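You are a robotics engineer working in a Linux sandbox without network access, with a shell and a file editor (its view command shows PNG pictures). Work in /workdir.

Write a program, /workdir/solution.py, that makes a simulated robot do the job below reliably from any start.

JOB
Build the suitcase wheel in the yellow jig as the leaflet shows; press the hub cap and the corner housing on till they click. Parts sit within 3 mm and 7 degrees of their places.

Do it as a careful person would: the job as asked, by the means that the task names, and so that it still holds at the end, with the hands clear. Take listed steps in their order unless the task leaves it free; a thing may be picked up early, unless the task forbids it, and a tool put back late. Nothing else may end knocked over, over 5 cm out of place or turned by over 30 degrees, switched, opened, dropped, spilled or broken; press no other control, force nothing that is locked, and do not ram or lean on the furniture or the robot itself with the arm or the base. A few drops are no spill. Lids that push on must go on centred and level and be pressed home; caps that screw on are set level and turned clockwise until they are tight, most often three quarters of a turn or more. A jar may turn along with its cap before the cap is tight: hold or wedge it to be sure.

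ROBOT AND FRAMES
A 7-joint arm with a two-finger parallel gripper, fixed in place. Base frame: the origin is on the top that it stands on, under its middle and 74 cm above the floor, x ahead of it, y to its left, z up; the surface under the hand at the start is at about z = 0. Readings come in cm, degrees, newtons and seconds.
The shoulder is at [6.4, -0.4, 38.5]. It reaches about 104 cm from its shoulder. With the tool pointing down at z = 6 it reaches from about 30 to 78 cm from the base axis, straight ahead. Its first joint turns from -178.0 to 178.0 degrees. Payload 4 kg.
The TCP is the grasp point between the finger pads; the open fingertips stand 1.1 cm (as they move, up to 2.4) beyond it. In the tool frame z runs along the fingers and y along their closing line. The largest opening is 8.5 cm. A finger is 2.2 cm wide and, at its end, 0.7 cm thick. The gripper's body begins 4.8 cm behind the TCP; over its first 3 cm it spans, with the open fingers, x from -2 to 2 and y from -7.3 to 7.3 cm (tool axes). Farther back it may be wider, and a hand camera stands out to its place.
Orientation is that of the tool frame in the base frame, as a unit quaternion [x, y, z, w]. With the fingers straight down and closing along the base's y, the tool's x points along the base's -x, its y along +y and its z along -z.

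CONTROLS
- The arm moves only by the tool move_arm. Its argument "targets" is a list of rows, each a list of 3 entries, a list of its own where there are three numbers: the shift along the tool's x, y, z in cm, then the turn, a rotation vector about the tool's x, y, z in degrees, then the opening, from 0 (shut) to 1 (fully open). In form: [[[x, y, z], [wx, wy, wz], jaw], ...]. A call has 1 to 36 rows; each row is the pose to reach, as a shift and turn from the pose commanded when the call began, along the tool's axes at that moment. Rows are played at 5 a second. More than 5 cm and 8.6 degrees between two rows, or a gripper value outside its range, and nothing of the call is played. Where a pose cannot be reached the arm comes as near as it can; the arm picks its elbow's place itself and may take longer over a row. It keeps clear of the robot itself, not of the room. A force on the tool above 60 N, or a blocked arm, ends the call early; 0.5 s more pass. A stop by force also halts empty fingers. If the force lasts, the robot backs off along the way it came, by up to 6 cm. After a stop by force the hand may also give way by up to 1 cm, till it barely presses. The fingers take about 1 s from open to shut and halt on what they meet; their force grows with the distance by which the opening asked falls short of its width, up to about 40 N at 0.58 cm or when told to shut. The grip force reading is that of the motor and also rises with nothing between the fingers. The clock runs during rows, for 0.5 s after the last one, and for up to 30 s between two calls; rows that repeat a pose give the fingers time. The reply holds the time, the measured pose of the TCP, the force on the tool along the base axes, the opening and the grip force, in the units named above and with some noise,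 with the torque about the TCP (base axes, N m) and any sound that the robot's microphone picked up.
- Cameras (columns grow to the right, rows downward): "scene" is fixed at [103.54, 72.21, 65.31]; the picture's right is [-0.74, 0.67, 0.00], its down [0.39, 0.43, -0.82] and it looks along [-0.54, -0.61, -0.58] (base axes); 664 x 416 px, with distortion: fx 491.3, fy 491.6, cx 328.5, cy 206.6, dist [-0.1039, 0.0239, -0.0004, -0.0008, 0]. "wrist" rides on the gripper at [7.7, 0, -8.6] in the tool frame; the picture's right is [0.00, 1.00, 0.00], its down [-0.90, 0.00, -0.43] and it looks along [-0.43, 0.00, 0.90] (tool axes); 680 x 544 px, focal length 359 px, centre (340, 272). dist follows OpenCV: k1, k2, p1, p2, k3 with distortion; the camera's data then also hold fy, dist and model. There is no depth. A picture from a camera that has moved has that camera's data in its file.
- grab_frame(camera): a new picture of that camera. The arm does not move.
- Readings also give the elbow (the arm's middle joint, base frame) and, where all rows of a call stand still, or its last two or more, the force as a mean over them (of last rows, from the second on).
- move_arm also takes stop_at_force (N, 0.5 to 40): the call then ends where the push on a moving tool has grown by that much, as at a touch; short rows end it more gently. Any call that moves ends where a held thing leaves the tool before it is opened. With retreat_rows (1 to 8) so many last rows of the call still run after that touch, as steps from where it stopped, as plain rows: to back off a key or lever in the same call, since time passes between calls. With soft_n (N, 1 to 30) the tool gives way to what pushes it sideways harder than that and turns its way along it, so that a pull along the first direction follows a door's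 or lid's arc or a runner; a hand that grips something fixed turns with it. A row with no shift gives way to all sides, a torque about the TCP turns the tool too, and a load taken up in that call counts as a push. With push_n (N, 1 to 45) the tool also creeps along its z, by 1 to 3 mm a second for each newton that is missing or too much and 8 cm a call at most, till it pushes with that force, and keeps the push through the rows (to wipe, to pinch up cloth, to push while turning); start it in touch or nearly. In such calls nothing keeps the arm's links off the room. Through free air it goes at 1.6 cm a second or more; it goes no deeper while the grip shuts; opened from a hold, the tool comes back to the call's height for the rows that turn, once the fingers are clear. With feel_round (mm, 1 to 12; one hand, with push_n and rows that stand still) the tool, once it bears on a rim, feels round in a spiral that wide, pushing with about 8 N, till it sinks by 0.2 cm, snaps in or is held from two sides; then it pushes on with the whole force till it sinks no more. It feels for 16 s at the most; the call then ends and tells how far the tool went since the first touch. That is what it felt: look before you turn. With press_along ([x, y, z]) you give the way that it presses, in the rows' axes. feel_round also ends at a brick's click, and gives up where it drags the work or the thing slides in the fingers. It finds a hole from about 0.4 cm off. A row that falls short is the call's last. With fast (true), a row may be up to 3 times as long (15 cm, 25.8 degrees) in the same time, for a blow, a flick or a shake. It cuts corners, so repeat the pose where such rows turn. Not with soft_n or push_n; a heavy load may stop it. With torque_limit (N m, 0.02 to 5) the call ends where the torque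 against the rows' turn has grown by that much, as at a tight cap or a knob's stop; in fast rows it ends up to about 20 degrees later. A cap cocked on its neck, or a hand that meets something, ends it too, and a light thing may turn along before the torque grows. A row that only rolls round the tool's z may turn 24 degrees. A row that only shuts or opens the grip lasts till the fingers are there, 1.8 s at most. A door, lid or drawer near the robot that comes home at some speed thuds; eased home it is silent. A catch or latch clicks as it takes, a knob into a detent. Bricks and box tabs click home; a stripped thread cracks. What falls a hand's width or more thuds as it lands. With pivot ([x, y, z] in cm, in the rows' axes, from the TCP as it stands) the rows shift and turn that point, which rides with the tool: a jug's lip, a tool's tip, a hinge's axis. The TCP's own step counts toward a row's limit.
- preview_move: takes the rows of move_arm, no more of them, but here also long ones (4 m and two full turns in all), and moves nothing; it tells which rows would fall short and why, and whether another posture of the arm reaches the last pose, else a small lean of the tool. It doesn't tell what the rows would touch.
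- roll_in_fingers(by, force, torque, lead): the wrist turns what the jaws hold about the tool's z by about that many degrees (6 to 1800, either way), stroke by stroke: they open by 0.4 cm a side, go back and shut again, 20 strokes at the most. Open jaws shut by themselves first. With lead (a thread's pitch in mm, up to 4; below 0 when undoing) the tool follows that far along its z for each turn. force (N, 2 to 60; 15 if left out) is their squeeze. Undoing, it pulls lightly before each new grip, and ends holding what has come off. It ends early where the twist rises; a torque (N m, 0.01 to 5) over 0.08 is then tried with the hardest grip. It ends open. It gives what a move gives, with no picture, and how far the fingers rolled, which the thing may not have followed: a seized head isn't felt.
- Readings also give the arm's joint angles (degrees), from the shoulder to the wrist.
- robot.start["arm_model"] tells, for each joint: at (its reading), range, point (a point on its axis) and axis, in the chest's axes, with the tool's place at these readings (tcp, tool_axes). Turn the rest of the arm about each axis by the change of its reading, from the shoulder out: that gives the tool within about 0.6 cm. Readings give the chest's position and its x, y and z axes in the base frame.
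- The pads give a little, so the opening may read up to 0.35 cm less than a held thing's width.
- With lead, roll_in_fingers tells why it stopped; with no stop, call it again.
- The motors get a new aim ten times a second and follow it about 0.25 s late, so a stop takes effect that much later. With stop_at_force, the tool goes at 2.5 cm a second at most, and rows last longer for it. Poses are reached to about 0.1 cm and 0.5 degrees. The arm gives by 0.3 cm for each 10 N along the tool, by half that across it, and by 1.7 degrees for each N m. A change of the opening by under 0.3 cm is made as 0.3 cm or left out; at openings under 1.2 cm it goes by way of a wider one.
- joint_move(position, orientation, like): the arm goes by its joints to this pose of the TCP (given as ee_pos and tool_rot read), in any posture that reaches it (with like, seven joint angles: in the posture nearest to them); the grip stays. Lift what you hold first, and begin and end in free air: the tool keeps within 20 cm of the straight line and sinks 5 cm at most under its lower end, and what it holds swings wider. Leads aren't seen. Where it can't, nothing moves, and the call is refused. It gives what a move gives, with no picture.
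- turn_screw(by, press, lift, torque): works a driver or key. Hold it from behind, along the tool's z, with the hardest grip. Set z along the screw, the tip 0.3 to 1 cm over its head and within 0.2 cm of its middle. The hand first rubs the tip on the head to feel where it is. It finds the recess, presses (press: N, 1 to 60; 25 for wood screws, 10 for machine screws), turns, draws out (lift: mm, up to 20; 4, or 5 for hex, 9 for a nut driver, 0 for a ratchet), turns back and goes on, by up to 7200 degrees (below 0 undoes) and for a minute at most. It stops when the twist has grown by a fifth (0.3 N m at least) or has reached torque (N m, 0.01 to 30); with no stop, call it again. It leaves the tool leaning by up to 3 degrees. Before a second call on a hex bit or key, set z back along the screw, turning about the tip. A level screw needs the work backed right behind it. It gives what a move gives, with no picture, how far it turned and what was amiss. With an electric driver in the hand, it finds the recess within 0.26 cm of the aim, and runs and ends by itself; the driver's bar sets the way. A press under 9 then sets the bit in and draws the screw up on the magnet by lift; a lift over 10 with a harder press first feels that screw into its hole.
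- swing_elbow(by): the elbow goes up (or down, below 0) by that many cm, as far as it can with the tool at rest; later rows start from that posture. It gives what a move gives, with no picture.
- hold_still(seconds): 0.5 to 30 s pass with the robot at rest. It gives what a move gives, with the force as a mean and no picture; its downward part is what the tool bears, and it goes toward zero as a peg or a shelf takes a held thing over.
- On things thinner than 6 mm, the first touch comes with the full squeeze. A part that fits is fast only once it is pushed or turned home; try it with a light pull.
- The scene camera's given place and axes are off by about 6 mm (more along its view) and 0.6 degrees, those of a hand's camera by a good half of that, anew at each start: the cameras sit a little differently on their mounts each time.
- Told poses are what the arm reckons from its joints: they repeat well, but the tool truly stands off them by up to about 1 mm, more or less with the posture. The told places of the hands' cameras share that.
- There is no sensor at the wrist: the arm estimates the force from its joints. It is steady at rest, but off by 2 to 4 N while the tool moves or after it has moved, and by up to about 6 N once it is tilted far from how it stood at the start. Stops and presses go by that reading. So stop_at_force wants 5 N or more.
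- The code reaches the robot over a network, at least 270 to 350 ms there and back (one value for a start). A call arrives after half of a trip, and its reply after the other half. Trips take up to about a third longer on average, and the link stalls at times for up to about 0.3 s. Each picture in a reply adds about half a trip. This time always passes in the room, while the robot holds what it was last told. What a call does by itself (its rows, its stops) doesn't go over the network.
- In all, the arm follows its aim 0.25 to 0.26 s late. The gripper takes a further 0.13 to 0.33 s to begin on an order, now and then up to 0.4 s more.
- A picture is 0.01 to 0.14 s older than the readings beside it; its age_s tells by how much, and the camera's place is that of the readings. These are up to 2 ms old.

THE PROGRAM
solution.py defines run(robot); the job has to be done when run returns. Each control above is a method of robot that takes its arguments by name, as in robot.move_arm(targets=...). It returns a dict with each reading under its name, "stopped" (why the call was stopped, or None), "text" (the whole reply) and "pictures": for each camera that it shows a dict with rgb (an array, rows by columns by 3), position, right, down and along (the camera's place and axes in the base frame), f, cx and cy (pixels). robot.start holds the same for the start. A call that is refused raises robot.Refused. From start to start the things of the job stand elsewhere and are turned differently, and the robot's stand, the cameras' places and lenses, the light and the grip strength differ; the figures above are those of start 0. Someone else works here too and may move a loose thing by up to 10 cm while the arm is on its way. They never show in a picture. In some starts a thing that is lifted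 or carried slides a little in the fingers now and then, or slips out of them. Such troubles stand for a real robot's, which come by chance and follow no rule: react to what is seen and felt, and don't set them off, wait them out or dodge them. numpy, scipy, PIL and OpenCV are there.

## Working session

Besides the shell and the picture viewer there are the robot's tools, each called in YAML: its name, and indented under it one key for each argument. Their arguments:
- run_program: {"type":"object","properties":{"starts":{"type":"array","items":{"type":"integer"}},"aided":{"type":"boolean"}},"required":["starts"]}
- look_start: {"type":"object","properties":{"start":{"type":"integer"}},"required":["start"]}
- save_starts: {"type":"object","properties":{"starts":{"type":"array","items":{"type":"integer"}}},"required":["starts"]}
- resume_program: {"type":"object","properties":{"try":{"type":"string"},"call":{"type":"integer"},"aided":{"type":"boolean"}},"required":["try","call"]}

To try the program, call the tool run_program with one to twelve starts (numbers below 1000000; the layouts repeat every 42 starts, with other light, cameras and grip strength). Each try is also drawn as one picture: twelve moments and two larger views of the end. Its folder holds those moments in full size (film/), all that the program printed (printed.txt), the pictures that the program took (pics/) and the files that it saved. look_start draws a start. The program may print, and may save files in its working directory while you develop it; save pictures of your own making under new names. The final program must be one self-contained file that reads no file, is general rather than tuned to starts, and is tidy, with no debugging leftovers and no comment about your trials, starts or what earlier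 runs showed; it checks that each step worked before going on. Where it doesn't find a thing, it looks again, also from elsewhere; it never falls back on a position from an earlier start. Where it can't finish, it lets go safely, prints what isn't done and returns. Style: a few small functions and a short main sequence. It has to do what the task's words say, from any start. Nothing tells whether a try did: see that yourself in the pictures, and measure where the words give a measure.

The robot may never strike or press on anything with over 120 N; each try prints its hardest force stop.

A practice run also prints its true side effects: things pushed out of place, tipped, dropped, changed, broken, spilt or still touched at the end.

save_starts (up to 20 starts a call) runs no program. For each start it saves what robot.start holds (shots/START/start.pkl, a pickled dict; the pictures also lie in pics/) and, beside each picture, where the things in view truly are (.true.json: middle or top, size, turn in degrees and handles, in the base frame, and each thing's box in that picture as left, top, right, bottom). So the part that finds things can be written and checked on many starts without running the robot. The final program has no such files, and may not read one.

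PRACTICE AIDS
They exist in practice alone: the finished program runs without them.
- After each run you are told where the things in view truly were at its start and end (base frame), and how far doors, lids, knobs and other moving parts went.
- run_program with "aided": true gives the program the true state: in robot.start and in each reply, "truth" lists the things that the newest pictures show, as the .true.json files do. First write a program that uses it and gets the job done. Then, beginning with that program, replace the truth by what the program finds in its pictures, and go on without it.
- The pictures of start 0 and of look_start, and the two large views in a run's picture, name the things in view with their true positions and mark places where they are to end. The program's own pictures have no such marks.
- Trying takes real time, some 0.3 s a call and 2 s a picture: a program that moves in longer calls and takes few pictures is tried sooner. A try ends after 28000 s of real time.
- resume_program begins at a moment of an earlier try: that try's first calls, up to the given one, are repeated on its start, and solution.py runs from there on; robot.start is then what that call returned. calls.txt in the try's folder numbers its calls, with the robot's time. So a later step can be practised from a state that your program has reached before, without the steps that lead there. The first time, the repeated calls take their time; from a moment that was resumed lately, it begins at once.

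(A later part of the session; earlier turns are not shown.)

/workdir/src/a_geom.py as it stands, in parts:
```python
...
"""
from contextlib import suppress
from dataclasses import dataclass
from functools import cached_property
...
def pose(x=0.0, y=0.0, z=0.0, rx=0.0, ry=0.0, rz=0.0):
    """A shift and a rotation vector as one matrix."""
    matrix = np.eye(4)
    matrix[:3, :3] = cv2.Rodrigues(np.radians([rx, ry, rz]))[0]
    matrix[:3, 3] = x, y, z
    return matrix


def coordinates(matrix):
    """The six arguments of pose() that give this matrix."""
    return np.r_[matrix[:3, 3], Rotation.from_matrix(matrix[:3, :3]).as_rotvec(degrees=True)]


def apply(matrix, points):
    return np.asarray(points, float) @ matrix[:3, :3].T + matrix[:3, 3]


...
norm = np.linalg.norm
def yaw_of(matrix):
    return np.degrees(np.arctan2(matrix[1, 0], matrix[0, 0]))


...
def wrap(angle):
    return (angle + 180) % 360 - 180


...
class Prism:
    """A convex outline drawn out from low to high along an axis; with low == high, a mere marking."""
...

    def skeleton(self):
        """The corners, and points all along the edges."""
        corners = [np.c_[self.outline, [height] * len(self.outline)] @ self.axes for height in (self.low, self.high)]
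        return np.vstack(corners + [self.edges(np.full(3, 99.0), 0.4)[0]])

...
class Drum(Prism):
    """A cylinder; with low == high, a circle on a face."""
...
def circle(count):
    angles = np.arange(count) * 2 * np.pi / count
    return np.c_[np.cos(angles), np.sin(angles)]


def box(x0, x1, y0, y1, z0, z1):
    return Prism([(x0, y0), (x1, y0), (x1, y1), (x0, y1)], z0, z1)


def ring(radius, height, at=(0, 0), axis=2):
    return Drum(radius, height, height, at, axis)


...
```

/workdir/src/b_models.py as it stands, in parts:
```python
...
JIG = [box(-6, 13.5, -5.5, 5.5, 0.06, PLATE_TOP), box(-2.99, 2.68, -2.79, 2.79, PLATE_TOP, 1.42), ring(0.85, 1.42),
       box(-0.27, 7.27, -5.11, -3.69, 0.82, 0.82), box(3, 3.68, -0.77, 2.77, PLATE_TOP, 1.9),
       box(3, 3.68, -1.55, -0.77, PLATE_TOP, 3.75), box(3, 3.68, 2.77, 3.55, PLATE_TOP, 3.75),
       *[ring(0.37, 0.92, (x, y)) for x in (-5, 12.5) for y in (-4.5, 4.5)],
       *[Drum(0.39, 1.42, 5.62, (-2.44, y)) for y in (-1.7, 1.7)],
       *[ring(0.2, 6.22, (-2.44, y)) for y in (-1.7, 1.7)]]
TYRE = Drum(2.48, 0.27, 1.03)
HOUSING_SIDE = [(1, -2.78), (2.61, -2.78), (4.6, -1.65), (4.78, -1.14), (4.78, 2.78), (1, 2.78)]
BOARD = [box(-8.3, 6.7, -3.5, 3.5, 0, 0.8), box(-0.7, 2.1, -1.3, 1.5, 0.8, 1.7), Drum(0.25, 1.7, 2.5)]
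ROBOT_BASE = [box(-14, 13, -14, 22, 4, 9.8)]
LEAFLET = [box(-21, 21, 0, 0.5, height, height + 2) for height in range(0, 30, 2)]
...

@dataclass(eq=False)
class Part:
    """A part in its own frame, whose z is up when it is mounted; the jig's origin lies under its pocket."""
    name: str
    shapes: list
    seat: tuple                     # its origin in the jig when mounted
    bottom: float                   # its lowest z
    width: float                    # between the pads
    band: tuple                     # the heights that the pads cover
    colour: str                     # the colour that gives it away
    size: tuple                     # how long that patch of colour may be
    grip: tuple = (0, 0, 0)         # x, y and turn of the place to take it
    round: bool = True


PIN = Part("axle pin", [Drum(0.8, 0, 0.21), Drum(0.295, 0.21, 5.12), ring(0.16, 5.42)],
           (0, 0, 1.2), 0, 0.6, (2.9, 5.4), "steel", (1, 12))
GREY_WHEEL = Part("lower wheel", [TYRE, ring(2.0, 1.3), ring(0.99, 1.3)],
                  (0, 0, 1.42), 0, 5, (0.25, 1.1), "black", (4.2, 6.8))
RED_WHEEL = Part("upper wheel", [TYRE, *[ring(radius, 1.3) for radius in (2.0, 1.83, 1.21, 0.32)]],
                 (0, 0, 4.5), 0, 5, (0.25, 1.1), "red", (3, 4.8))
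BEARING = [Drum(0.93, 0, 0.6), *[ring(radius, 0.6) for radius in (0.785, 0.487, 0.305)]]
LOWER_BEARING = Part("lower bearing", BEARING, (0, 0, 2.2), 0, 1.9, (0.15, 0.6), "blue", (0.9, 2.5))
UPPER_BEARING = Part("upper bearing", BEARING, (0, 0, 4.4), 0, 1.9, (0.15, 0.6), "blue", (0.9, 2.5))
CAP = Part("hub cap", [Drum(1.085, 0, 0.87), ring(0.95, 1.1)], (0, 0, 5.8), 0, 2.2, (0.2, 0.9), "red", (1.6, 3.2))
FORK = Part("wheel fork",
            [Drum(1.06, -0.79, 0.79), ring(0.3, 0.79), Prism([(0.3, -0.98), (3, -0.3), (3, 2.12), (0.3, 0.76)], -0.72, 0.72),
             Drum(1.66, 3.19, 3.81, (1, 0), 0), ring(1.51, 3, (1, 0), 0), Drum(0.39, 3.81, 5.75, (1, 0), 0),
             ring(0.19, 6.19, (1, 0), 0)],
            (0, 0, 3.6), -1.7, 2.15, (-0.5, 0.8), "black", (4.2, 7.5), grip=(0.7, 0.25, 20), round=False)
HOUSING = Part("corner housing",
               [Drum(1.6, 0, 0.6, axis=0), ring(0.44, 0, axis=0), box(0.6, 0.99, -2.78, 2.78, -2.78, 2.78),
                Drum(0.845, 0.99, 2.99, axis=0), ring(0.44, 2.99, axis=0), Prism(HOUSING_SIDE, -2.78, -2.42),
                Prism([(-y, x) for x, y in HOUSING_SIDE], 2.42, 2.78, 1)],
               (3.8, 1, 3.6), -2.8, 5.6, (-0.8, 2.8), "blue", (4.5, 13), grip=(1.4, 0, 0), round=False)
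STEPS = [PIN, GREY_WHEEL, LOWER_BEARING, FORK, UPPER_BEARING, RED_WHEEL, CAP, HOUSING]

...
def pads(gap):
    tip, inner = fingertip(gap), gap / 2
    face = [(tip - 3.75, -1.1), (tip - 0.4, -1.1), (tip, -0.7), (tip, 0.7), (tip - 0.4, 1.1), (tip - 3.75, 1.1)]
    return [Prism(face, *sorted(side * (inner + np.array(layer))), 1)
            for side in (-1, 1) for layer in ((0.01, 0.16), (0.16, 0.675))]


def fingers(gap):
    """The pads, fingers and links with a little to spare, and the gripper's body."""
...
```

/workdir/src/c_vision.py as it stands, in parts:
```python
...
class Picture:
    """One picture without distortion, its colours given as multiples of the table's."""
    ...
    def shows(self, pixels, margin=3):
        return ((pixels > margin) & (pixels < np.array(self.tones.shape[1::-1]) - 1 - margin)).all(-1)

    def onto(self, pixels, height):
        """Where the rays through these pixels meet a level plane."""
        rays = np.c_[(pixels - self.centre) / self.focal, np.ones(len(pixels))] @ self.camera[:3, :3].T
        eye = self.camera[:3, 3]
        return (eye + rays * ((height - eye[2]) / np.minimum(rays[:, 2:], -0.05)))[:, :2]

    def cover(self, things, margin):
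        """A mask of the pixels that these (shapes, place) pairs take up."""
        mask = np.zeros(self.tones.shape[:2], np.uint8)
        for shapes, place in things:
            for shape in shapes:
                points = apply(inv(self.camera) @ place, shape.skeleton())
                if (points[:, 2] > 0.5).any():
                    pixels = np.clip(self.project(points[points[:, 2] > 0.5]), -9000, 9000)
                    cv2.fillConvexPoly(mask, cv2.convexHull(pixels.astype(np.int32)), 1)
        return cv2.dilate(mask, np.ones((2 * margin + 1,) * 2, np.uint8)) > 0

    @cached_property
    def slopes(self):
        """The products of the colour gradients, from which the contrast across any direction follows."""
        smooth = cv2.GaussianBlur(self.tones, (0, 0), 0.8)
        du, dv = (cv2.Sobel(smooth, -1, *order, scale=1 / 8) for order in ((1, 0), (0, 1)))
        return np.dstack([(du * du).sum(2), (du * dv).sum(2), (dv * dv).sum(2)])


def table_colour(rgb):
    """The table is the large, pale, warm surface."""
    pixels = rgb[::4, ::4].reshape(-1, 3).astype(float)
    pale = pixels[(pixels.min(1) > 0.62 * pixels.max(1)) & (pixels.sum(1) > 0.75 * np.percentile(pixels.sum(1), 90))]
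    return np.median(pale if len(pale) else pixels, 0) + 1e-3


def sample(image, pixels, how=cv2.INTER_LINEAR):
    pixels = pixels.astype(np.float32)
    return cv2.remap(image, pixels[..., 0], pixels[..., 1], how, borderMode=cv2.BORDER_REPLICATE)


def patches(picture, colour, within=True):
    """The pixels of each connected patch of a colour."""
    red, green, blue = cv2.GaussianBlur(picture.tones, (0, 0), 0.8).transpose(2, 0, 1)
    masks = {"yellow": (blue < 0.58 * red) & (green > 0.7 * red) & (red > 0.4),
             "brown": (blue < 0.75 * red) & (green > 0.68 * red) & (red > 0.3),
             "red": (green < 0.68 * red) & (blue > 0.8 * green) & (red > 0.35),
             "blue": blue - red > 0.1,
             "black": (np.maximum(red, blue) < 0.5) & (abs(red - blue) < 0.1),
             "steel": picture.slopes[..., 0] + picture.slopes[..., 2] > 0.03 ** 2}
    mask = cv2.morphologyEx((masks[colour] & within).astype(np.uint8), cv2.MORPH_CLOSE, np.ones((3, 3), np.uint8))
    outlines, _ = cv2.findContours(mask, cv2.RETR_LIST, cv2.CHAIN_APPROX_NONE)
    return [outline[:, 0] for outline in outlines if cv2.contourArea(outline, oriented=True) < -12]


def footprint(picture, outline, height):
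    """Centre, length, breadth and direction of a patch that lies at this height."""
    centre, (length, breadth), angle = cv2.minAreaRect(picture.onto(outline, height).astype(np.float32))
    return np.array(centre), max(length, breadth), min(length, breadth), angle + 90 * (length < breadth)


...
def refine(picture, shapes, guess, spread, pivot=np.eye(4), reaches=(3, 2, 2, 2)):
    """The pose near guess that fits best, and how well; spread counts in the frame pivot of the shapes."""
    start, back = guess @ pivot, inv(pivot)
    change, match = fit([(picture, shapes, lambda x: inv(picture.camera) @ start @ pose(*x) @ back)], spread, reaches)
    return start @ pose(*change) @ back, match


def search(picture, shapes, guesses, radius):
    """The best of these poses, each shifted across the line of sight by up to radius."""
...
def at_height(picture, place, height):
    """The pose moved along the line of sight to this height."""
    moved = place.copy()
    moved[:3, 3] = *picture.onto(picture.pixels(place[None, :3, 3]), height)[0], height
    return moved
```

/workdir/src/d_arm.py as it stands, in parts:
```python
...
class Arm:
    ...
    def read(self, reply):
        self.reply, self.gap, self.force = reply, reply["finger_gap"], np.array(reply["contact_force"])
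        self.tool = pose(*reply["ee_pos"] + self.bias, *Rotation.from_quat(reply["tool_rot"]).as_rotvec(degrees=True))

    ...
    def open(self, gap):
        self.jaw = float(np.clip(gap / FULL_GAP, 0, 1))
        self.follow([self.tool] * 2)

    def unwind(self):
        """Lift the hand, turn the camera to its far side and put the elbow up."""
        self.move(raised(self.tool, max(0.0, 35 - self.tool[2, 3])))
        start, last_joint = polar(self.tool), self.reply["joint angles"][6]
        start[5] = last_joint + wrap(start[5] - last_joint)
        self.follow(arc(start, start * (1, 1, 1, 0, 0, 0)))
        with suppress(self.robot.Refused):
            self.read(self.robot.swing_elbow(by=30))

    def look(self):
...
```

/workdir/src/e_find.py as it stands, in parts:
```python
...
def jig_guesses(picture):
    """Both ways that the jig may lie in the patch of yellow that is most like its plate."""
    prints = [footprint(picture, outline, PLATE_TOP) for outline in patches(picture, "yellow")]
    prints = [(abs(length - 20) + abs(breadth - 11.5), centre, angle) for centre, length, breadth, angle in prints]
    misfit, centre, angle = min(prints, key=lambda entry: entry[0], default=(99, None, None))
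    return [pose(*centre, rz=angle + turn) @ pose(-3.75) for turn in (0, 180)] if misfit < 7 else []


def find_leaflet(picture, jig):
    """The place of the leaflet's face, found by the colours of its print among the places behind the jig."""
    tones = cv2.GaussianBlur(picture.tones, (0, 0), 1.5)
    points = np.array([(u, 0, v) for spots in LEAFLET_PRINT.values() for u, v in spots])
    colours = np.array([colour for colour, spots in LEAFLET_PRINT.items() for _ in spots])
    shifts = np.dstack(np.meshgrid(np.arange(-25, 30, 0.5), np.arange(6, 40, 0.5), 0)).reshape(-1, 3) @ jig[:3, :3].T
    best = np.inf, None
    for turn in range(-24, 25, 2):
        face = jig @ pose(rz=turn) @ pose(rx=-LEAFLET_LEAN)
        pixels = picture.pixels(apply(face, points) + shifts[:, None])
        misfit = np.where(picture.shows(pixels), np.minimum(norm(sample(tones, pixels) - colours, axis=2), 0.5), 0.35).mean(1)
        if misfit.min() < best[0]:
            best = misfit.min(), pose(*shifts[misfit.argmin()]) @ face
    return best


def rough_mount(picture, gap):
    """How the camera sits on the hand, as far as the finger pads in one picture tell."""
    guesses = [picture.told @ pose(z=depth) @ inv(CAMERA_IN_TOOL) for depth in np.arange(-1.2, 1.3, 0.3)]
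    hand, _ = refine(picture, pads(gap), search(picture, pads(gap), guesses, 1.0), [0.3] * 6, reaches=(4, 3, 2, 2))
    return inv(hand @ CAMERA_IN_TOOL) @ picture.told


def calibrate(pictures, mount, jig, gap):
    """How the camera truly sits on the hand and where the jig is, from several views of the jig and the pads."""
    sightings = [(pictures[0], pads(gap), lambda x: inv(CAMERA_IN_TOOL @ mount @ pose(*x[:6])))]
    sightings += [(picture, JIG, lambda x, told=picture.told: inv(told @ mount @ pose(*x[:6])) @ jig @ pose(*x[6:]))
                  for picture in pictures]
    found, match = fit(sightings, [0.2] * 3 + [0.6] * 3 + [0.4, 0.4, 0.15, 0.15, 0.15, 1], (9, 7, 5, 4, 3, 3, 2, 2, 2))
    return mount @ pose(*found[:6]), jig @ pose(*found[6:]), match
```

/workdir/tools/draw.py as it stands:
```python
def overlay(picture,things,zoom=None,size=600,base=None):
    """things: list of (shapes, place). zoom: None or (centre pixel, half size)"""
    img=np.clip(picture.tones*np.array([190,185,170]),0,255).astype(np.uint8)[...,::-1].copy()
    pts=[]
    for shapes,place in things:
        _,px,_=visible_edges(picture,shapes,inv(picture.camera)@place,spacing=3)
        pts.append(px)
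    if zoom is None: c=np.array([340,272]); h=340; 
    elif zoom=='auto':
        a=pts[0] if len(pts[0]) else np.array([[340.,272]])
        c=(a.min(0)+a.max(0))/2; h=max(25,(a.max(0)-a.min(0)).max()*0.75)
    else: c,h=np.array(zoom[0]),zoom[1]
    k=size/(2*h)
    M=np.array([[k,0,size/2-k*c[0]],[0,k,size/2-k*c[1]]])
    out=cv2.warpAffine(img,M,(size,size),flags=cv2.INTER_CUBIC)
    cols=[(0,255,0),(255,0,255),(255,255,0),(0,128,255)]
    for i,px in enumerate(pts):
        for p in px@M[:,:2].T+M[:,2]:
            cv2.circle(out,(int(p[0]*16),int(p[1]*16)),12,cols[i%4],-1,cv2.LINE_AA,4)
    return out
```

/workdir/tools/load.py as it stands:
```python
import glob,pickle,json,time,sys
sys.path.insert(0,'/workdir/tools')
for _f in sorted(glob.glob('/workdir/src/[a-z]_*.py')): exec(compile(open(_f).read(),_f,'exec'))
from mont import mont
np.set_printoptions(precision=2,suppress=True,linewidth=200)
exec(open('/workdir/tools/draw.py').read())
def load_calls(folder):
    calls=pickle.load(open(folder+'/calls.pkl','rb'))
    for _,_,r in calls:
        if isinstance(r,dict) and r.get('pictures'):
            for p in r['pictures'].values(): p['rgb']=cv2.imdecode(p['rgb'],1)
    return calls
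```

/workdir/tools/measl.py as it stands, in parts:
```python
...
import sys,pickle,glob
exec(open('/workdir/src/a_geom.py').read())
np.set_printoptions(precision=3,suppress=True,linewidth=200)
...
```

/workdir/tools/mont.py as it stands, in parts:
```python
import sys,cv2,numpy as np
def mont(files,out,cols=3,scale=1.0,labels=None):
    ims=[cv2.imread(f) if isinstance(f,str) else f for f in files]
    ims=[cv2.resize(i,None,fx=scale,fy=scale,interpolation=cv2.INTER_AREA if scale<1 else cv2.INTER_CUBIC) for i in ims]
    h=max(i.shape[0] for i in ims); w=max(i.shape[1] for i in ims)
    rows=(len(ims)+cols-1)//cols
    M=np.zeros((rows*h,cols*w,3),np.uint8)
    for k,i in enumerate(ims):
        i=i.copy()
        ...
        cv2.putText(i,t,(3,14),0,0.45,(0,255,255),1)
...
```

```bash
cd /workdir; cat runs/007_start7/log.txt; cat > /tmp/t.py <<'E'
exec(open('/workdir/tools/load.py').read())
ims=[]
for s in (7,12,6,11):
    C=load_calls(f'runs/007_start{s}')
    ims+=[r['pictures']['wrist']['rgb'][...,::-1] for n,k,r in C if n=='grab_frame' and k['camera']=='wrist'][1:]
mont(ims,'view/a.png',5,0.5)
E
python /tmp/t.py; grep -h -c False runs/007*/log.txt | tr '\n' ' '; grep -h REFUSED runs/007*/log.txt; grep -h swin runs/007*/log.txt | cut -c1-200
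```

```text
#1 move n=3 t=1.4 p=[57.0, -10.31, 35.45] F=[0.6, -1.6, 0.4] gap=8.52 el=72 q7=-146  
#2 move n=24 t=7.1 p=[56.99, -10.32, 35.4] F=[0.1, -2.2, -0.6] gap=8.52 el=74 q7=-2  
#3 move n=1 t=8.2 p=[57.01, -10.23, 35.42] F=[0.1, -1.8, -0.1] gap=8.52 el=74 q7=4  
#4 swin n=0 t=9.4 p=[57.01, -10.23, 35.42] F=[0.1, -1.8, -0.1] gap=8.52 el=74 q7=4 {'by': 30} out of reach, approached as far as the arm can: row 1
#5 picture 1 scene
#6 move n=9 t=13.4 p=[61.14, 21.16, 25.47] F=[0.1, -0.9, 0.8] gap=8.52 el=72 q7=2  
#7 picture 2 wrist
#8 move n=9 t=17.4 p=[63.43, 18.67, 13.7] F=[0.4, -2.3, 0.6] gap=8.52 el=59 q7=-28  
#9 picture 3 wrist
#10 move n=15 t=21.9 p=[58.1, 19.19, 13.71] F=[0.6, -1.0, -0.3] gap=8.52 el=67 q7=44  
#11 picture 4 wrist
#12 move n=8 t=24.9 p=[58.05, 19.22, 31.75] F=[0.4, -1.7, 0.3] gap=8.52 el=74 q7=43  
True
#13 move n=9 t=27.7 p=[31.21, 9.77, 33.58] F=[1.6, -0.4, -0.5] gap=8.52 el=81 q7=0  
#14 picture 5 wrist
True
#15 move n=4 t=30.3 p=[43.29, 14.46, 35.43] F=[-0.7, -1.6, 0.0] gap=8.52 el=80 q7=-2  
#16 picture 6 wrist
True
#17 move n=4 t=32.7 p=[57.15, 19.7, 35.36] F=[-0.6, -0.6, -1.1] gap=8.52 el=78 q7=-8  
#18 picture 7 wrist
#19 picture 8 scene
0 0 0 0 0 0 0 0 0 0 0 0 #3 swin n=0 t=7.1 p=[31.14, 34.48, 35.01] F=[-1.4, -0.7, -0.5] gap=8.51 el=78 q7=5 {'by': 30} out of reach, approached as far as the arm can: row 1
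#3 swin n=0 t=6.9 p=[35.52, 36.47, 35.02] F=[-0.7, -0.9, -0.6] gap=8.53 el=76 q7=9 {'by': 30} out of reach, approached as far as the arm can: row 1
#4 swin n=0 t=9.1 p=[48.44, -5.71, 35.82] F=[-1.6, 0.0, 1.7] gap=8.5 el=78 q7=4 {'by': 30} out of reach, approached as far as the arm can: row 1
#3 swin n=0 t=6.7 p=[24.9, 38.62, 36.41] F=[-0.8, 0.3, -0.7] gap=8.52 el=78 q7=6 {'by': 30} out of reach, approached as far as the arm can: row 1
#3 swin n=0 t=7.6 p=[37.44, -36.64, 35.03] F=[1.1, 0.2, 1.3] gap=8.53 el=76 q7=-4 {'by': 30} out of reach, approached as far as the arm can: row 1
#3 swin n=0 t=6.2 p=[15.17, -43.49, 36.26] F=[0.5, -0.8, -1.2] gap=8.52 el=78 q7=-5 {'by': 30} out of reach, approached as far as the arm can: row 1
#3 swin n=0 t=6.4 p=[15.21, 44.91, 35.63] F=[0.8, -0.8, 0.9] gap=8.52 el=77 q7=4 {'by': 30} out of reach, approached as far as the arm can: row 1
#3 swin n=0 t=7.7 p=[47.18, 14.58, 36.93] F=[0.0, 1.1, -0.8] gap=8.52 el=78 q7=-5 {'by': 30} out of reach, approached as far as the arm can: row 1
#3 swin n=0 t=6.6 p=[20.67, 41.54, 35.0] F=[-0.8, 0.5, -0.9] gap=8.53 el=78 q7=5 {'by': 30} out of reach, approached as far as the arm can: row 1
#3 swin n=0 t=6.8 p=[31.49, 32.53, 35.03] F=[1.3, -0.4, -1.1] gap=8.53 el=79 q7=6 {'by': 30} out of reach, approached as far as the arm can: row 1
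#4 swin n=0 t=9.4 p=[57.01, -10.23, 35.42] F=[0.1, -1.8, -0.1] gap=8.52 el=74 q7=4 {'by': 30} out of reach, approached as far as the arm can: row 1
#3 swin n=0 t=7.3 p=[44.23, 31.58, 36.38] F=[1.4, 0.2, -0.7] gap=8.51 el=76 q7=9 {'by': 30} out of reach, approached as far as the arm can: row 1
```

View /workdir/view/a.png

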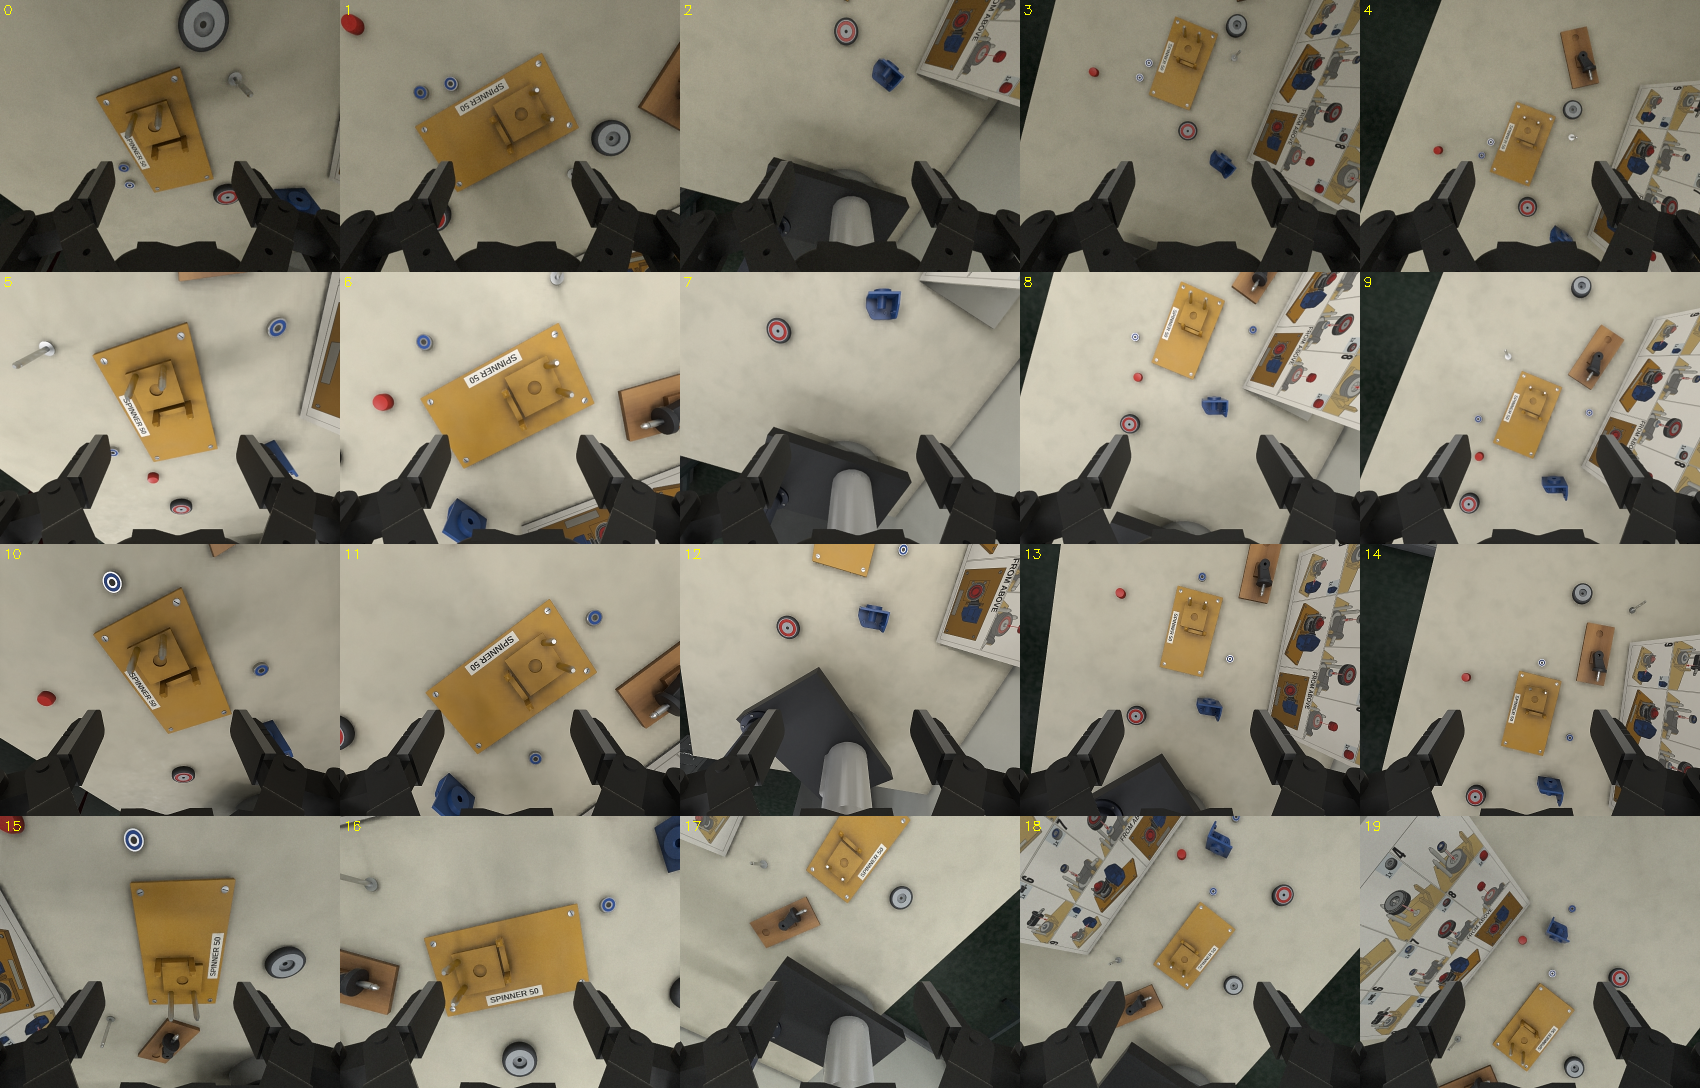

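```bash
cd /workdir; python - <<'E'
s=open('src/d_arm.py').read()
s=s.replace('''        with suppress(self.robot.Refused):
            self.read(self.robot.swing_elbow(by=30))
''','').replace('"""Lift the hand, turn the camera to its far side and put the elbow up."""','"""Lift the hand and turn the camera to its far side, where the last joint has room both ways."""')
open('src/d_arm.py','w').write(s)
s=open('src/a_geom.py').read()
s=s.replace("from contextlib import suppress\n","")
s=s.replace('''    def skeleton(self):''','''    @cached_property
    def skeleton(self):''')
s+='''

def skeleton(shapes):
    return np.vstack([shape.skeleton for shape in shapes])
'''
open('src/a_geom.py','w').write(s)

s=open('src/c_vision.py').read()
s=s.replace("shape.skeleton()","shape.skeleton")
old=s[s.index("def patches("):s.index("def footprint(")]
new='''def patches(picture, colour, within=True):
    """The outline of each connected patch of a colour."""
    mask = (picture.colours[colour] & within).astype(np.uint8)
    mask = cv2.morphologyEx(mask, cv2.MORPH_CLOSE, np.ones((3, 3), np.uint8))
    outlines, _ = cv2.findContours(mask, cv2.RETR_LIST, cv2.CHAIN_APPROX_NONE)
    return [outline[:, 0] for outline in outlines if cv2.contourArea(outline, oriented=True) < -12]


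'''
s=s.replace(old,new)
s=s.replace('''

def table_colour(''','''
    @cached_property
    def colours(self):
        red, green, blue = cv2.GaussianBlur(self.tones, (0, 0), 0.8).transpose(2, 0, 1)
        return {"yellow": (blue < 0.58 * red) & (green > 0.7 * red) & (red > 0.4),
                "red": (green < 0.7 * red) & (blue > 0.8 * green) & (red > 0.3),
                "blue": blue - red > 0.05 + 0.16 * red,
                "black": (np.maximum(red, blue) < 0.55) & (blue - red < 0.1) & (red - blue < 0.06),
                "grey": (green > 0.88 * red) & (blue > 0.85 * red) & (blue < 1.45 * red) & (red > 0.25),
                "steel": self.slopes[..., 0] + self.slopes[..., 2] > 0.025 ** 2}


def table_colour(''')
open('src/c_vision.py','w').write(s)

s=open('src/b_models.py').read()
old=s[s.index("@dataclass(eq=False)"):s.index("STEPS = ")]
new='''@dataclass(eq=False)
class Part:
    """A part in its own frame, whose z is up when it is mounted; the jig's origin lies under its pocket."""
    name: str
    shapes: list
    seat: tuple                     # its origin in the jig when mounted
    width: float                    # between the pads
    band: tuple                     # the heights that the pads cover
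    patch: tuple                    # the colour that gives it away, and the least and greatest length of that patch
    mark: tuple                     # colour, radius and height of a circle on it that tells it from the others
    rest: float = 0                 # the height of its origin where it waits
    grip: tuple = None              # x, y and turn of the place to take it, unless it is round


PIN = Part("axle pin", [Drum(0.8, 0, 0.21), Drum(0.295, 0.21, 5.12), ring(0.16, 5.42)],
           (0, 0, 1.2), 0.6, (2.9, 5.4), ("steel", 1, 12), ("grey", 0.55, 0.2))
GREY_WHEEL = Part("lower wheel", [TYRE, ring(2.0, 1.3), ring(0.99, 1.3)],
                  (0, 0, 1.42), 5, (0.25, 1.1), ("black", 4.2, 7), ("grey", 1.5, 1.3))
RED_WHEEL = Part("upper wheel", [TYRE, *[ring(radius, 1.3) for radius in (2.0, 1.83, 1.21, 0.32)]],
                 (0, 0, 4.5), 5, (0.25, 1.1), ("red", 3, 4.8), ("red", 1.52, 1.3))
BEARING = [Drum(0.93, 0, 0.6), *[ring(radius, 0.6) for radius in (0.785, 0.487, 0.305)]]
LOWER_BEARING = Part("lower bearing", BEARING, (0, 0, 2.2), 1.9, (0.15, 0.6), ("blue", 0.9, 2.6), ("blue", 0.63, 0.6))
UPPER_BEARING = replace(LOWER_BEARING, name="upper bearing", seat=(0, 0, 4.4))
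CAP = Part("hub cap", [Drum(1.085, 0, 0.87), ring(0.95, 1.1)],
           (0, 0, 5.8), 2.2, (0.2, 0.9), ("red", 1.6, 3.6), ("red", 0.4, 1.1))
FORK = Part("wheel fork",
            [Drum(1.06, -0.79, 0.79), ring(0.3, 0.79), Prism([(0.3, -0.98), (3, -0.3), (3, 2.12), (0.3, 0.76)], -0.72, 0.72),
             Drum(1.66, 3.19, 3.81, (1, 0), 0), ring(1.51, 3, (1, 0), 0), Drum(0.39, 3.81, 5.75, (1, 0), 0),
             ring(0.19, 6.19, (1, 0), 0)],
            (0, 0, 3.6), 2.15, (-0.5, 0.8), ("black", 4.2, 9), ("black", 0.7, 0.8), rest=2.5, grip=(0.7, 0.25, 20))
HOUSING = Part("corner housing",
               [Drum(1.6, 0, 0.6, axis=0), ring(0.44, 0, axis=0), box(0.6, 0.99, -2.78, 2.78, -2.78, 2.78),
                Drum(0.845, 0.99, 2.99, axis=0), ring(0.44, 2.99, axis=0), Prism(HOUSING_SIDE, -2.78, -2.42),
                Prism([(-y, x) for x, y in HOUSING_SIDE], 2.42, 2.78, 1)],
               (3.8, 1, 3.6), 5.6, (-0.8, 2.8), ("blue", 4.5, 13), ("blue", 0.1, 0), rest=2.8, grip=(1.4, 0, 0))
'''
s=s.replace(old,new)
open('src/b_models.py','w').write(s)
s=open('src/a_geom.py').read().replace("from dataclasses import dataclass","from dataclasses import dataclass, replace")
open('src/a_geom.py','w').write(s)
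s=open('src/e_find.py').read()
s=s.replace("np.arange(-25, 30, 0.5), np.arange(6, 40, 0.5), 0","np.arange(-20, 24, 0.5), np.arange(10, 32, 0.5), 0").replace("range(-24, 25, 2)","range(-20, 21, 2)")
s+='''

def centred(picture, points, place, outline):
    """The pose shifted along the table so that these points of a part come to lie where the outline is."""
    for _ in range(2):
        boxes = picture.pixels(apply(place, points)), outline
        have, want = picture.onto(np.array([(box.min(0) + box.max(0)) / 2 for box in boxes]), place[2, 3])
        place = pose(*want - have) @ place
    return place


def marked(picture, part, place):
    """How much of the part's mark has the right colour."""
    colour, radius, height = part.mark
    pixels = picture.pixels(apply(place, np.c_[radius * circle(16), [height] * 16]))
    return sample(picture.colours[colour].astype(np.uint8), pixels[None], cv2.INTER_NEAREST).mean()


def sight(picture, part, within):
    """The places where the picture shows this part lying, each with how well it matches."""
    colour, least, greatest = part.patch
    found = []
    for outline in patches(picture, colour, within):
        centre, length, _, _ = footprint(picture, outline, part.rest + part.mark[2])
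        if least < length < greatest:
            turns = range(0, 360, 10) if part.grip else [0]
            guesses = [centred(picture, skeleton(part.shapes), pose(*centre, part.rest, rz=turn), outline) for turn in turns]
            place = at_height(picture, search(picture, part.shapes, guesses, max(0.7, length / 4)), part.rest)
            place, match = refine(picture, part.shapes, place, (0.3, 0.3, 0.02, 0, 0, 5 * bool(part.grip)), reaches=(4, 3, 2, 2))
            found.append((match, marked(picture, part, place), place, length))
    return found
'''
open('src/e_find.py','w').write(s)
E
cat > tools/ev_find.py <<'E'
exec(open('/workdir/tools/load.py').read())
KINDS={'corner housing':[HOUSING],'hub cap':[CAP],'ball bearing':[LOWER_BEARING],'wheel fork':[FORK],'axle pin':[PIN]}
def kind(t):
    if t['name']=='spinner wheel': return RED_WHEEL if t['tilt']>90 else GREY_WHEEL
    return KINDS.get(t['name'],[None])[0]
def prepare(s):
    C=load_calls(f'runs/007_start{s}')
    W=[r['pictures']['wrist'] for n,k,r in C if n=='grab_frame' and k['camera']=='wrist']
    S=[C[0][2]['pictures']['scene']]+[r['pictures']['scene'] for n,k,r in C if n=='grab_frame' and k['camera']=='scene']
    T={(t['name'],tuple(t['centre'])):t for n,k,r in C if isinstance(r,dict) for t in r.get('truth') or []}
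    p=Picture(W[0]); table=p.table; m0=rough_mount(p,8.52)
    P=[Picture(x,table,m0) for x in W]
    r=[refine(P[0],JIG,search(P[0],JIG,[j],1.5),[1,1,1,0.5,0.5,3],reaches=(9,6,4,3,2)) for j in jig_guesses(P[0])]
    jig,m=max(r,key=lambda e:e[1])
    jig=at_height(P[0],pose(*jig[:3,3],rz=yaw_of(jig)),0)
    mount,jig,m=calibrate(P[:3],m0,jig,8.52)
    for q in P: q.camera=q.told@mount; q.screens=[(fingers(8.52),q.tool)]
    L=[find_leaflet(q,jig) for q in [Picture(x) for x in S]+P[3:]]
    leaf=min(L,key=lambda e:e[0])[1]
    tl=[t for t in T.values() if 'leaflet' in t['name']]
    c=apply(leaf,[0,0,0])+9.65*(leaf@pose(rx=28))[:3,1]
    print(s,'mount',coordinates(mount),'jig',jig[:3,3],round(yaw_of(jig),2),jig[:2,2]*57.3,round(m,2),'leaf',[round(float(e[0]),2) for e in L],(c[:2]-tl[0]['centre'][:2],round(wrap(yaw_of(leaf)-tl[0]['yaw']))) if tl else '')
    return P,jig,leaf,list(T.values())
if __name__=='__main__':
    R={}
    for s in (0,2,4,6,7,9,11,12,14,22,25,28):
        P,jig,leaf,T=prepare(s)
        for i,q in enumerate(P):
            free=~q.cover([(JIG,jig),(LEAFLET,leaf),(ROBOT_BASE,np.eye(4)),*q.screens],4)
            for part in (HOUSING,RED_WHEEL,CAP,LOWER_BEARING,FORK,GREY_WHEEL,PIN):
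                t0=time.time()
                F=sight(q,part,free)
                mine=[t for t in T if kind(t) is part]
                hit=set()
                for m,k,pl,ln in F:
                    c=apply(pl,{HOUSING:(2.4,0,0),FORK:(2.55,.8,0)}.get(part,(0,0,0)))
                    d=[norm(c[:2]-t['centre'][:2]) for t in mine]; j=int(np.argmin(d))
                    ok=d[j]<0.8
                    if ok:
                        hit.add(j); free&=~q.cover([(part.shapes,pl)]+[(BOARD,pose(z=-2.5)@pl)]*(part is FORK),4)
                    R.setdefault(part.name,[]).append((ok,m,k,ln,d[j],s,i,wrap(yaw_of(pl)-mine[j]['yaw']),time.time()-t0))
                for j,t in enumerate(mine):
                    px=q.pixels(np.array([t['centre']],float))
                    if j not in hit and q.shows(px,25)[0] and free[int(px[0,1]),int(px[0,0])]: print('   missed',part.name,s,i,px)
    for n,v in R.items():
        v=np.array(v,float); g=v[v[:,0]>0]; b=v[v[:,0]==0]
        print(n,len(g),'match',np.percentile(g[:,1],[0,10,50]),'mark',np.percentile(g[:,2],[0,10,50]),'len',np.percentile(g[:,3],[0,50,100]),'err',np.percentile(g[:,4],[50,90,100]),'yaw',np.percentile(g[:,7],[0,10,50,90,100]) if n[:5] in('corne','wheel') else '','t',v[:,8].max().round(1))
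        print('    false',len(b),[tuple(np.round(x[[1,2,4,5,6]],2).tolist()) for x in b[np.argsort(-b[:,1]*b[:,2])][:5]])
E
python tools/ev_find.py
```

```text
0 mount [-0.09  0.08  0.37  0.26  0.25  0.06] jig [60.96 16.91 -0.02] 179.96 [-0.22 -0.  ] 0.73 leaf [0.12, 0.12, 0.14, 0.28, 0.17, 0.26] (array([-1.43, -2.44]), -3)
2 mount [-0.14  0.09 -0.64  0.14 -0.16 -0.3 ] jig [44.03 -7.   -0.13] -0.01 [-0.11  0.09] 0.73 leaf [0.11, 0.11, 0.18, 0.19, 0.23, 0.33] (array([ 0.31, -0.77]), -2)
   missed wheel fork 2 0 [[293.58 495.  ]]
4 mount [-0.44  0.1  -0.95  0.05  0.29 -0.32] jig [55.82 30.32  0.17] -134.77 [-0.22 -0.09] 0.72 leaf [0.11, 0.11, 0.2, 0.3, 0.14, 0.19] (array([-0.03, -1.13]), -2)
6 mount [ 0.08  0.12  0.05 -0.18  0.56  0.3 ] jig [34.72 44.52  0.14] -135.36 [-0.23 -0.02] 0.71 leaf [0.29, 0.24, 0.27, 0.24, 0.16, 0.27] (array([ 0.57, -0.38]), -3)
7 mount [-0.23  0.33 -0.87  0.55 -0.17 -0.01] jig [60.9  21.96 -0.41] -179.99 [-0.63 -0.19] 0.59 leaf [0.15, 0.15, 0.29, 0.24, 0.14, 0.27] (array([ 0.44, -0.18]), 0)
9 mount [ 0.35 -0.13  0.53  0.49 -0.1   0.18] jig [50.99 12.05 -0.05] -179.86 [-0.27 -0.08] 0.68 leaf [0.14, 0.13, 0.29, 0.18, 0.27, 0.3] (array([-1.  , -1.01]), -2)
   missed upper wheel 9 1 [[313.76 452.27]]
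11 mount [ 0.1   0.19  0.39  0.33 -0.23  0.01] jig [33.91 23.21 -0.05] -0.31 [ 0.06 -0.1 ] 0.71 leaf [0.14, 0.16, 0.14, 0.31, 0.17, 0.16] (array([0.41, 1.82]), -2)
   missed axle pin 11 1 [[214.16 430.47]]
12 mount [-0.25  0.24  0.13 -0.13 -0.07 -0.05] jig [61.13 21.91 -0.01] 179.98 [-0.15 -0.05] 0.76 leaf [0.15, 0.15, 0.3, 0.31, 0.18, 0.19] (array([ 0.11, -0.99]), -2)
14 mount [ 0.09  0.02 -0.32 -0.04 -0.51  0.08] jig [55.91 16.9  -0.03] -179.99 [-0.14 -0.06] 0.75 leaf [0.12, 0.12, 0.18, 0.21, 0.21, 0.31] (array([ 0.91, -1.6 ]), -1)
22 mount [ 0.23  0.27 -0.04  0.35 -0.11  0.28] jig [ 21.8  -56.16   0.18] 89.8 [0.06 0.2 ] 0.65 leaf [0.14, 0.13, 0.14, 0.19, 0.24, 0.29] (array([0.31, 0.27]), 0)
   missed hub cap 22 1 [[471.63 463.7 ]]
25 mount [ 0.06  0.22  0.69  0.5   0.37 -0.28] jig [43.19 19.17 -0.06] 45.03 [-0.3   0.05] 0.69 leaf [0.13, 0.14, 0.29, 0.21, 0.18, 0.33] (array([0.52, 0.57]), -2)
28 mount [ 0.48 -0.12  0.33 -0.02  0.23  0.18] jig [60.98 16.89 -0.15] 179.94 [-0.04 -0.12] 0.75 leaf [0.29, 0.18, 0.16, 0.18, 0.23, 0.32] (array([-0.94, -1.49]), 1)
corner housing 43 match [0.13 0.55 0.68] mark [0.   0.57 1.  ] len [ 5.94  7.31 10.55] err [0.1  0.24 0.68] yaw [-33.72 -33.32 -32.37 -31.44 123.46] t 0.4
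    false 13 [(0.54, 1.0, 64.99, 28.0, 3.0), (0.49, 1.0, 53.84, 9.0, 3.0), (0.4, 1.0, 1.13, 11.0, 2.0), (0.34, 1.0, 3.11, 4.0, 5.0), (0.29, 1.0, 1.82, 11.0, 0.0)]
hub cap 50 match [0.39 0.51 0.63] mark [1. 1. 1.] len [1.76 2.3  3.48] err [0.14 0.24 0.39] yaw  t 0.0
    false 1 [(0.37, 0.19, 26.87, 9.0, 0.0)]
lower bearing 107 match [0.33 0.52 0.64] mark [0.31 1.   1.  ] len [0.95 1.68 1.78] err [0.13 0.25 0.48] yaw  t 0.0
    false 2 [(0.24, 0.69, 24.67, 4.0, 0.0), (0.18, 0.75, 24.3, 4.0, 2.0)]
wheel fork 36 match [0.19 0.47 0.54] mark [0.62 1.   1.  ] len [4.28 5.66 8.6 ] err [0.18 0.32 0.45] yaw [161.43 162.64 163.84 164.76 167.01] t 0.7
    false 112 [(0.34, 1.0, 59.07, 0.0, 1.0), (0.33, 1.0, 95.06, 0.0, 3.0), (0.31, 1.0, 98.03, 7.0, 3.0), (0.28, 1.0, 39.79, 0.0, 0.0), (0.27, 1.0, 22.49, 11.0, 2.0)]
lower wheel 51 match [0.29 0.66 0.74] mark [0.5 1.  1. ] len [4.71 5.16 5.92] err [0.17 0.27 0.57] yaw  t 0.0
    false 48 [(0.18, 1.0, 38.17, 14.0, 4.0), (0.25, 0.69, 23.54, 11.0, 2.0), (0.2, 0.81, 11.25, 14.0, 2.0), (0.16, 1.0, 0.95, 0.0, 1.0), (0.16, 1.0, 84.22, 12.0, 4.0)]
axle pin 42 match [0.19 0.59 0.7 ] mark [1. 1. 1.] len [ 2.22  4.18 10.25] err [0.17 0.34 0.49] yaw  t 0.2
    false 1138 [(0.52, 1.0, 13.34, 22.0, 2.0), (0.55, 0.94, 28.94, 11.0, 5.0), (0.43, 1.0, 22.13, 2.0, 3.0), (0.43, 1.0, 14.39, 25.0, 4.0), (0.43, 1.0, 31.52, 0.0, 0.0)]
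upper wheel 55 match [0.43 0.62 0.7 ] mark [0.69 0.78 1.  ] len [3.06 3.54 3.63] err [0.11 0.25 0.66] yaw  t 0.0
    false 4 [(0.19, 0.44, 12.58, 22.0, 1.0), (0.13, 0.5, 25.4, 28.0, 1.0), (0.15, 0.19, 13.46, 12.0, 1.0), (0.11, 0.19, 30.21, 6.0, 1.0)]
```

```bash
cd /workdir; cat > /tmp/t.py <<'E'
__name__='x'
exec(open('/workdir/tools/ev_find.py').read())
ims=[]
for s in (7,4):
    P,jig,leaf,T=prepare(s)
    for q in P[:3]: q.screens=[]
    ims.append(overlay(P[0],[(pads(8.52),P[0].tool)],zoom=((170,390),80),size=400))
    ims.append(overlay(P[0],[(pads(8.52),P[0].tool)],zoom=((500,390),80),size=400))
    ims+=[overlay(P[i],[(JIG,jig)],zoom='auto',size=400) for i in (1,2)]
for s,i,part in ((22,2,PIN),(11,5,PIN),(28,3,HOUSING),(11,2,HOUSING)):
    P,jig,leaf,T=prepare(s); q=P[i]
    free=~q.cover([(JIG,jig),(LEAFLET,leaf),(ROBOT_BASE,np.eye(4)),*q.screens],4)
    F=sorted(sight(q,part,free),key=lambda e:-e[0])[:2]
    ims.append(overlay(q,[(part.shapes,f[2]) for f in F],size=400))
mont(ims,'view/a.png',4)
E
python /tmp/t.py
```

```text
7 mount [-0.23  0.33 -0.87  0.55 -0.17 -0.01] jig [60.9  21.96 -0.41] -179.99 [-0.63 -0.19] 0.59 leaf [0.15, 0.15, 0.29, 0.24, 0.14, 0.27] (array([ 0.44, -0.18]), 0)
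4 mount [-0.44  0.1  -0.95  0.05  0.29 -0.32] jig [55.82 30.32  0.17] -134.77 [-0.22 -0.09] 0.72 leaf [0.11, 0.11, 0.2, 0.3, 0.14, 0.19] (array([-0.03, -1.13]), -2)
22 mount [ 0.23  0.27 -0.04  0.35 -0.11  0.28] jig [ 21.8  -56.16   0.18] 89.8 [0.06 0.2 ] 0.65 leaf [0.14, 0.13, 0.14, 0.19, 0.24, 0.29] (array([0.31, 0.27]), 0)
11 mount [ 0.1   0.19  0.39  0.33 -0.23  0.01] jig [33.91 23.21 -0.05] -0.31 [ 0.06 -0.1 ] 0.71 leaf [0.14, 0.16, 0.14, 0.31, 0.17, 0.16] (array([0.41, 1.82]), -2)
28 mount [ 0.48 -0.12  0.33 -0.02  0.23  0.18] jig [60.98 16.89 -0.15] 179.94 [-0.04 -0.12] 0.75 leaf [0.29, 0.18, 0.16, 0.18, 0.23, 0.32] (array([-0.94, -1.49]), 1)
11 mount [ 0.1   0.19  0.39  0.33 -0.23  0.01] jig [33.91 23.21 -0.05] -0.31 [ 0.06 -0.1 ] 0.71 leaf [0.14, 0.16, 0.14, 0.31, 0.17, 0.16] (array([0.41, 1.82]), -2)
```

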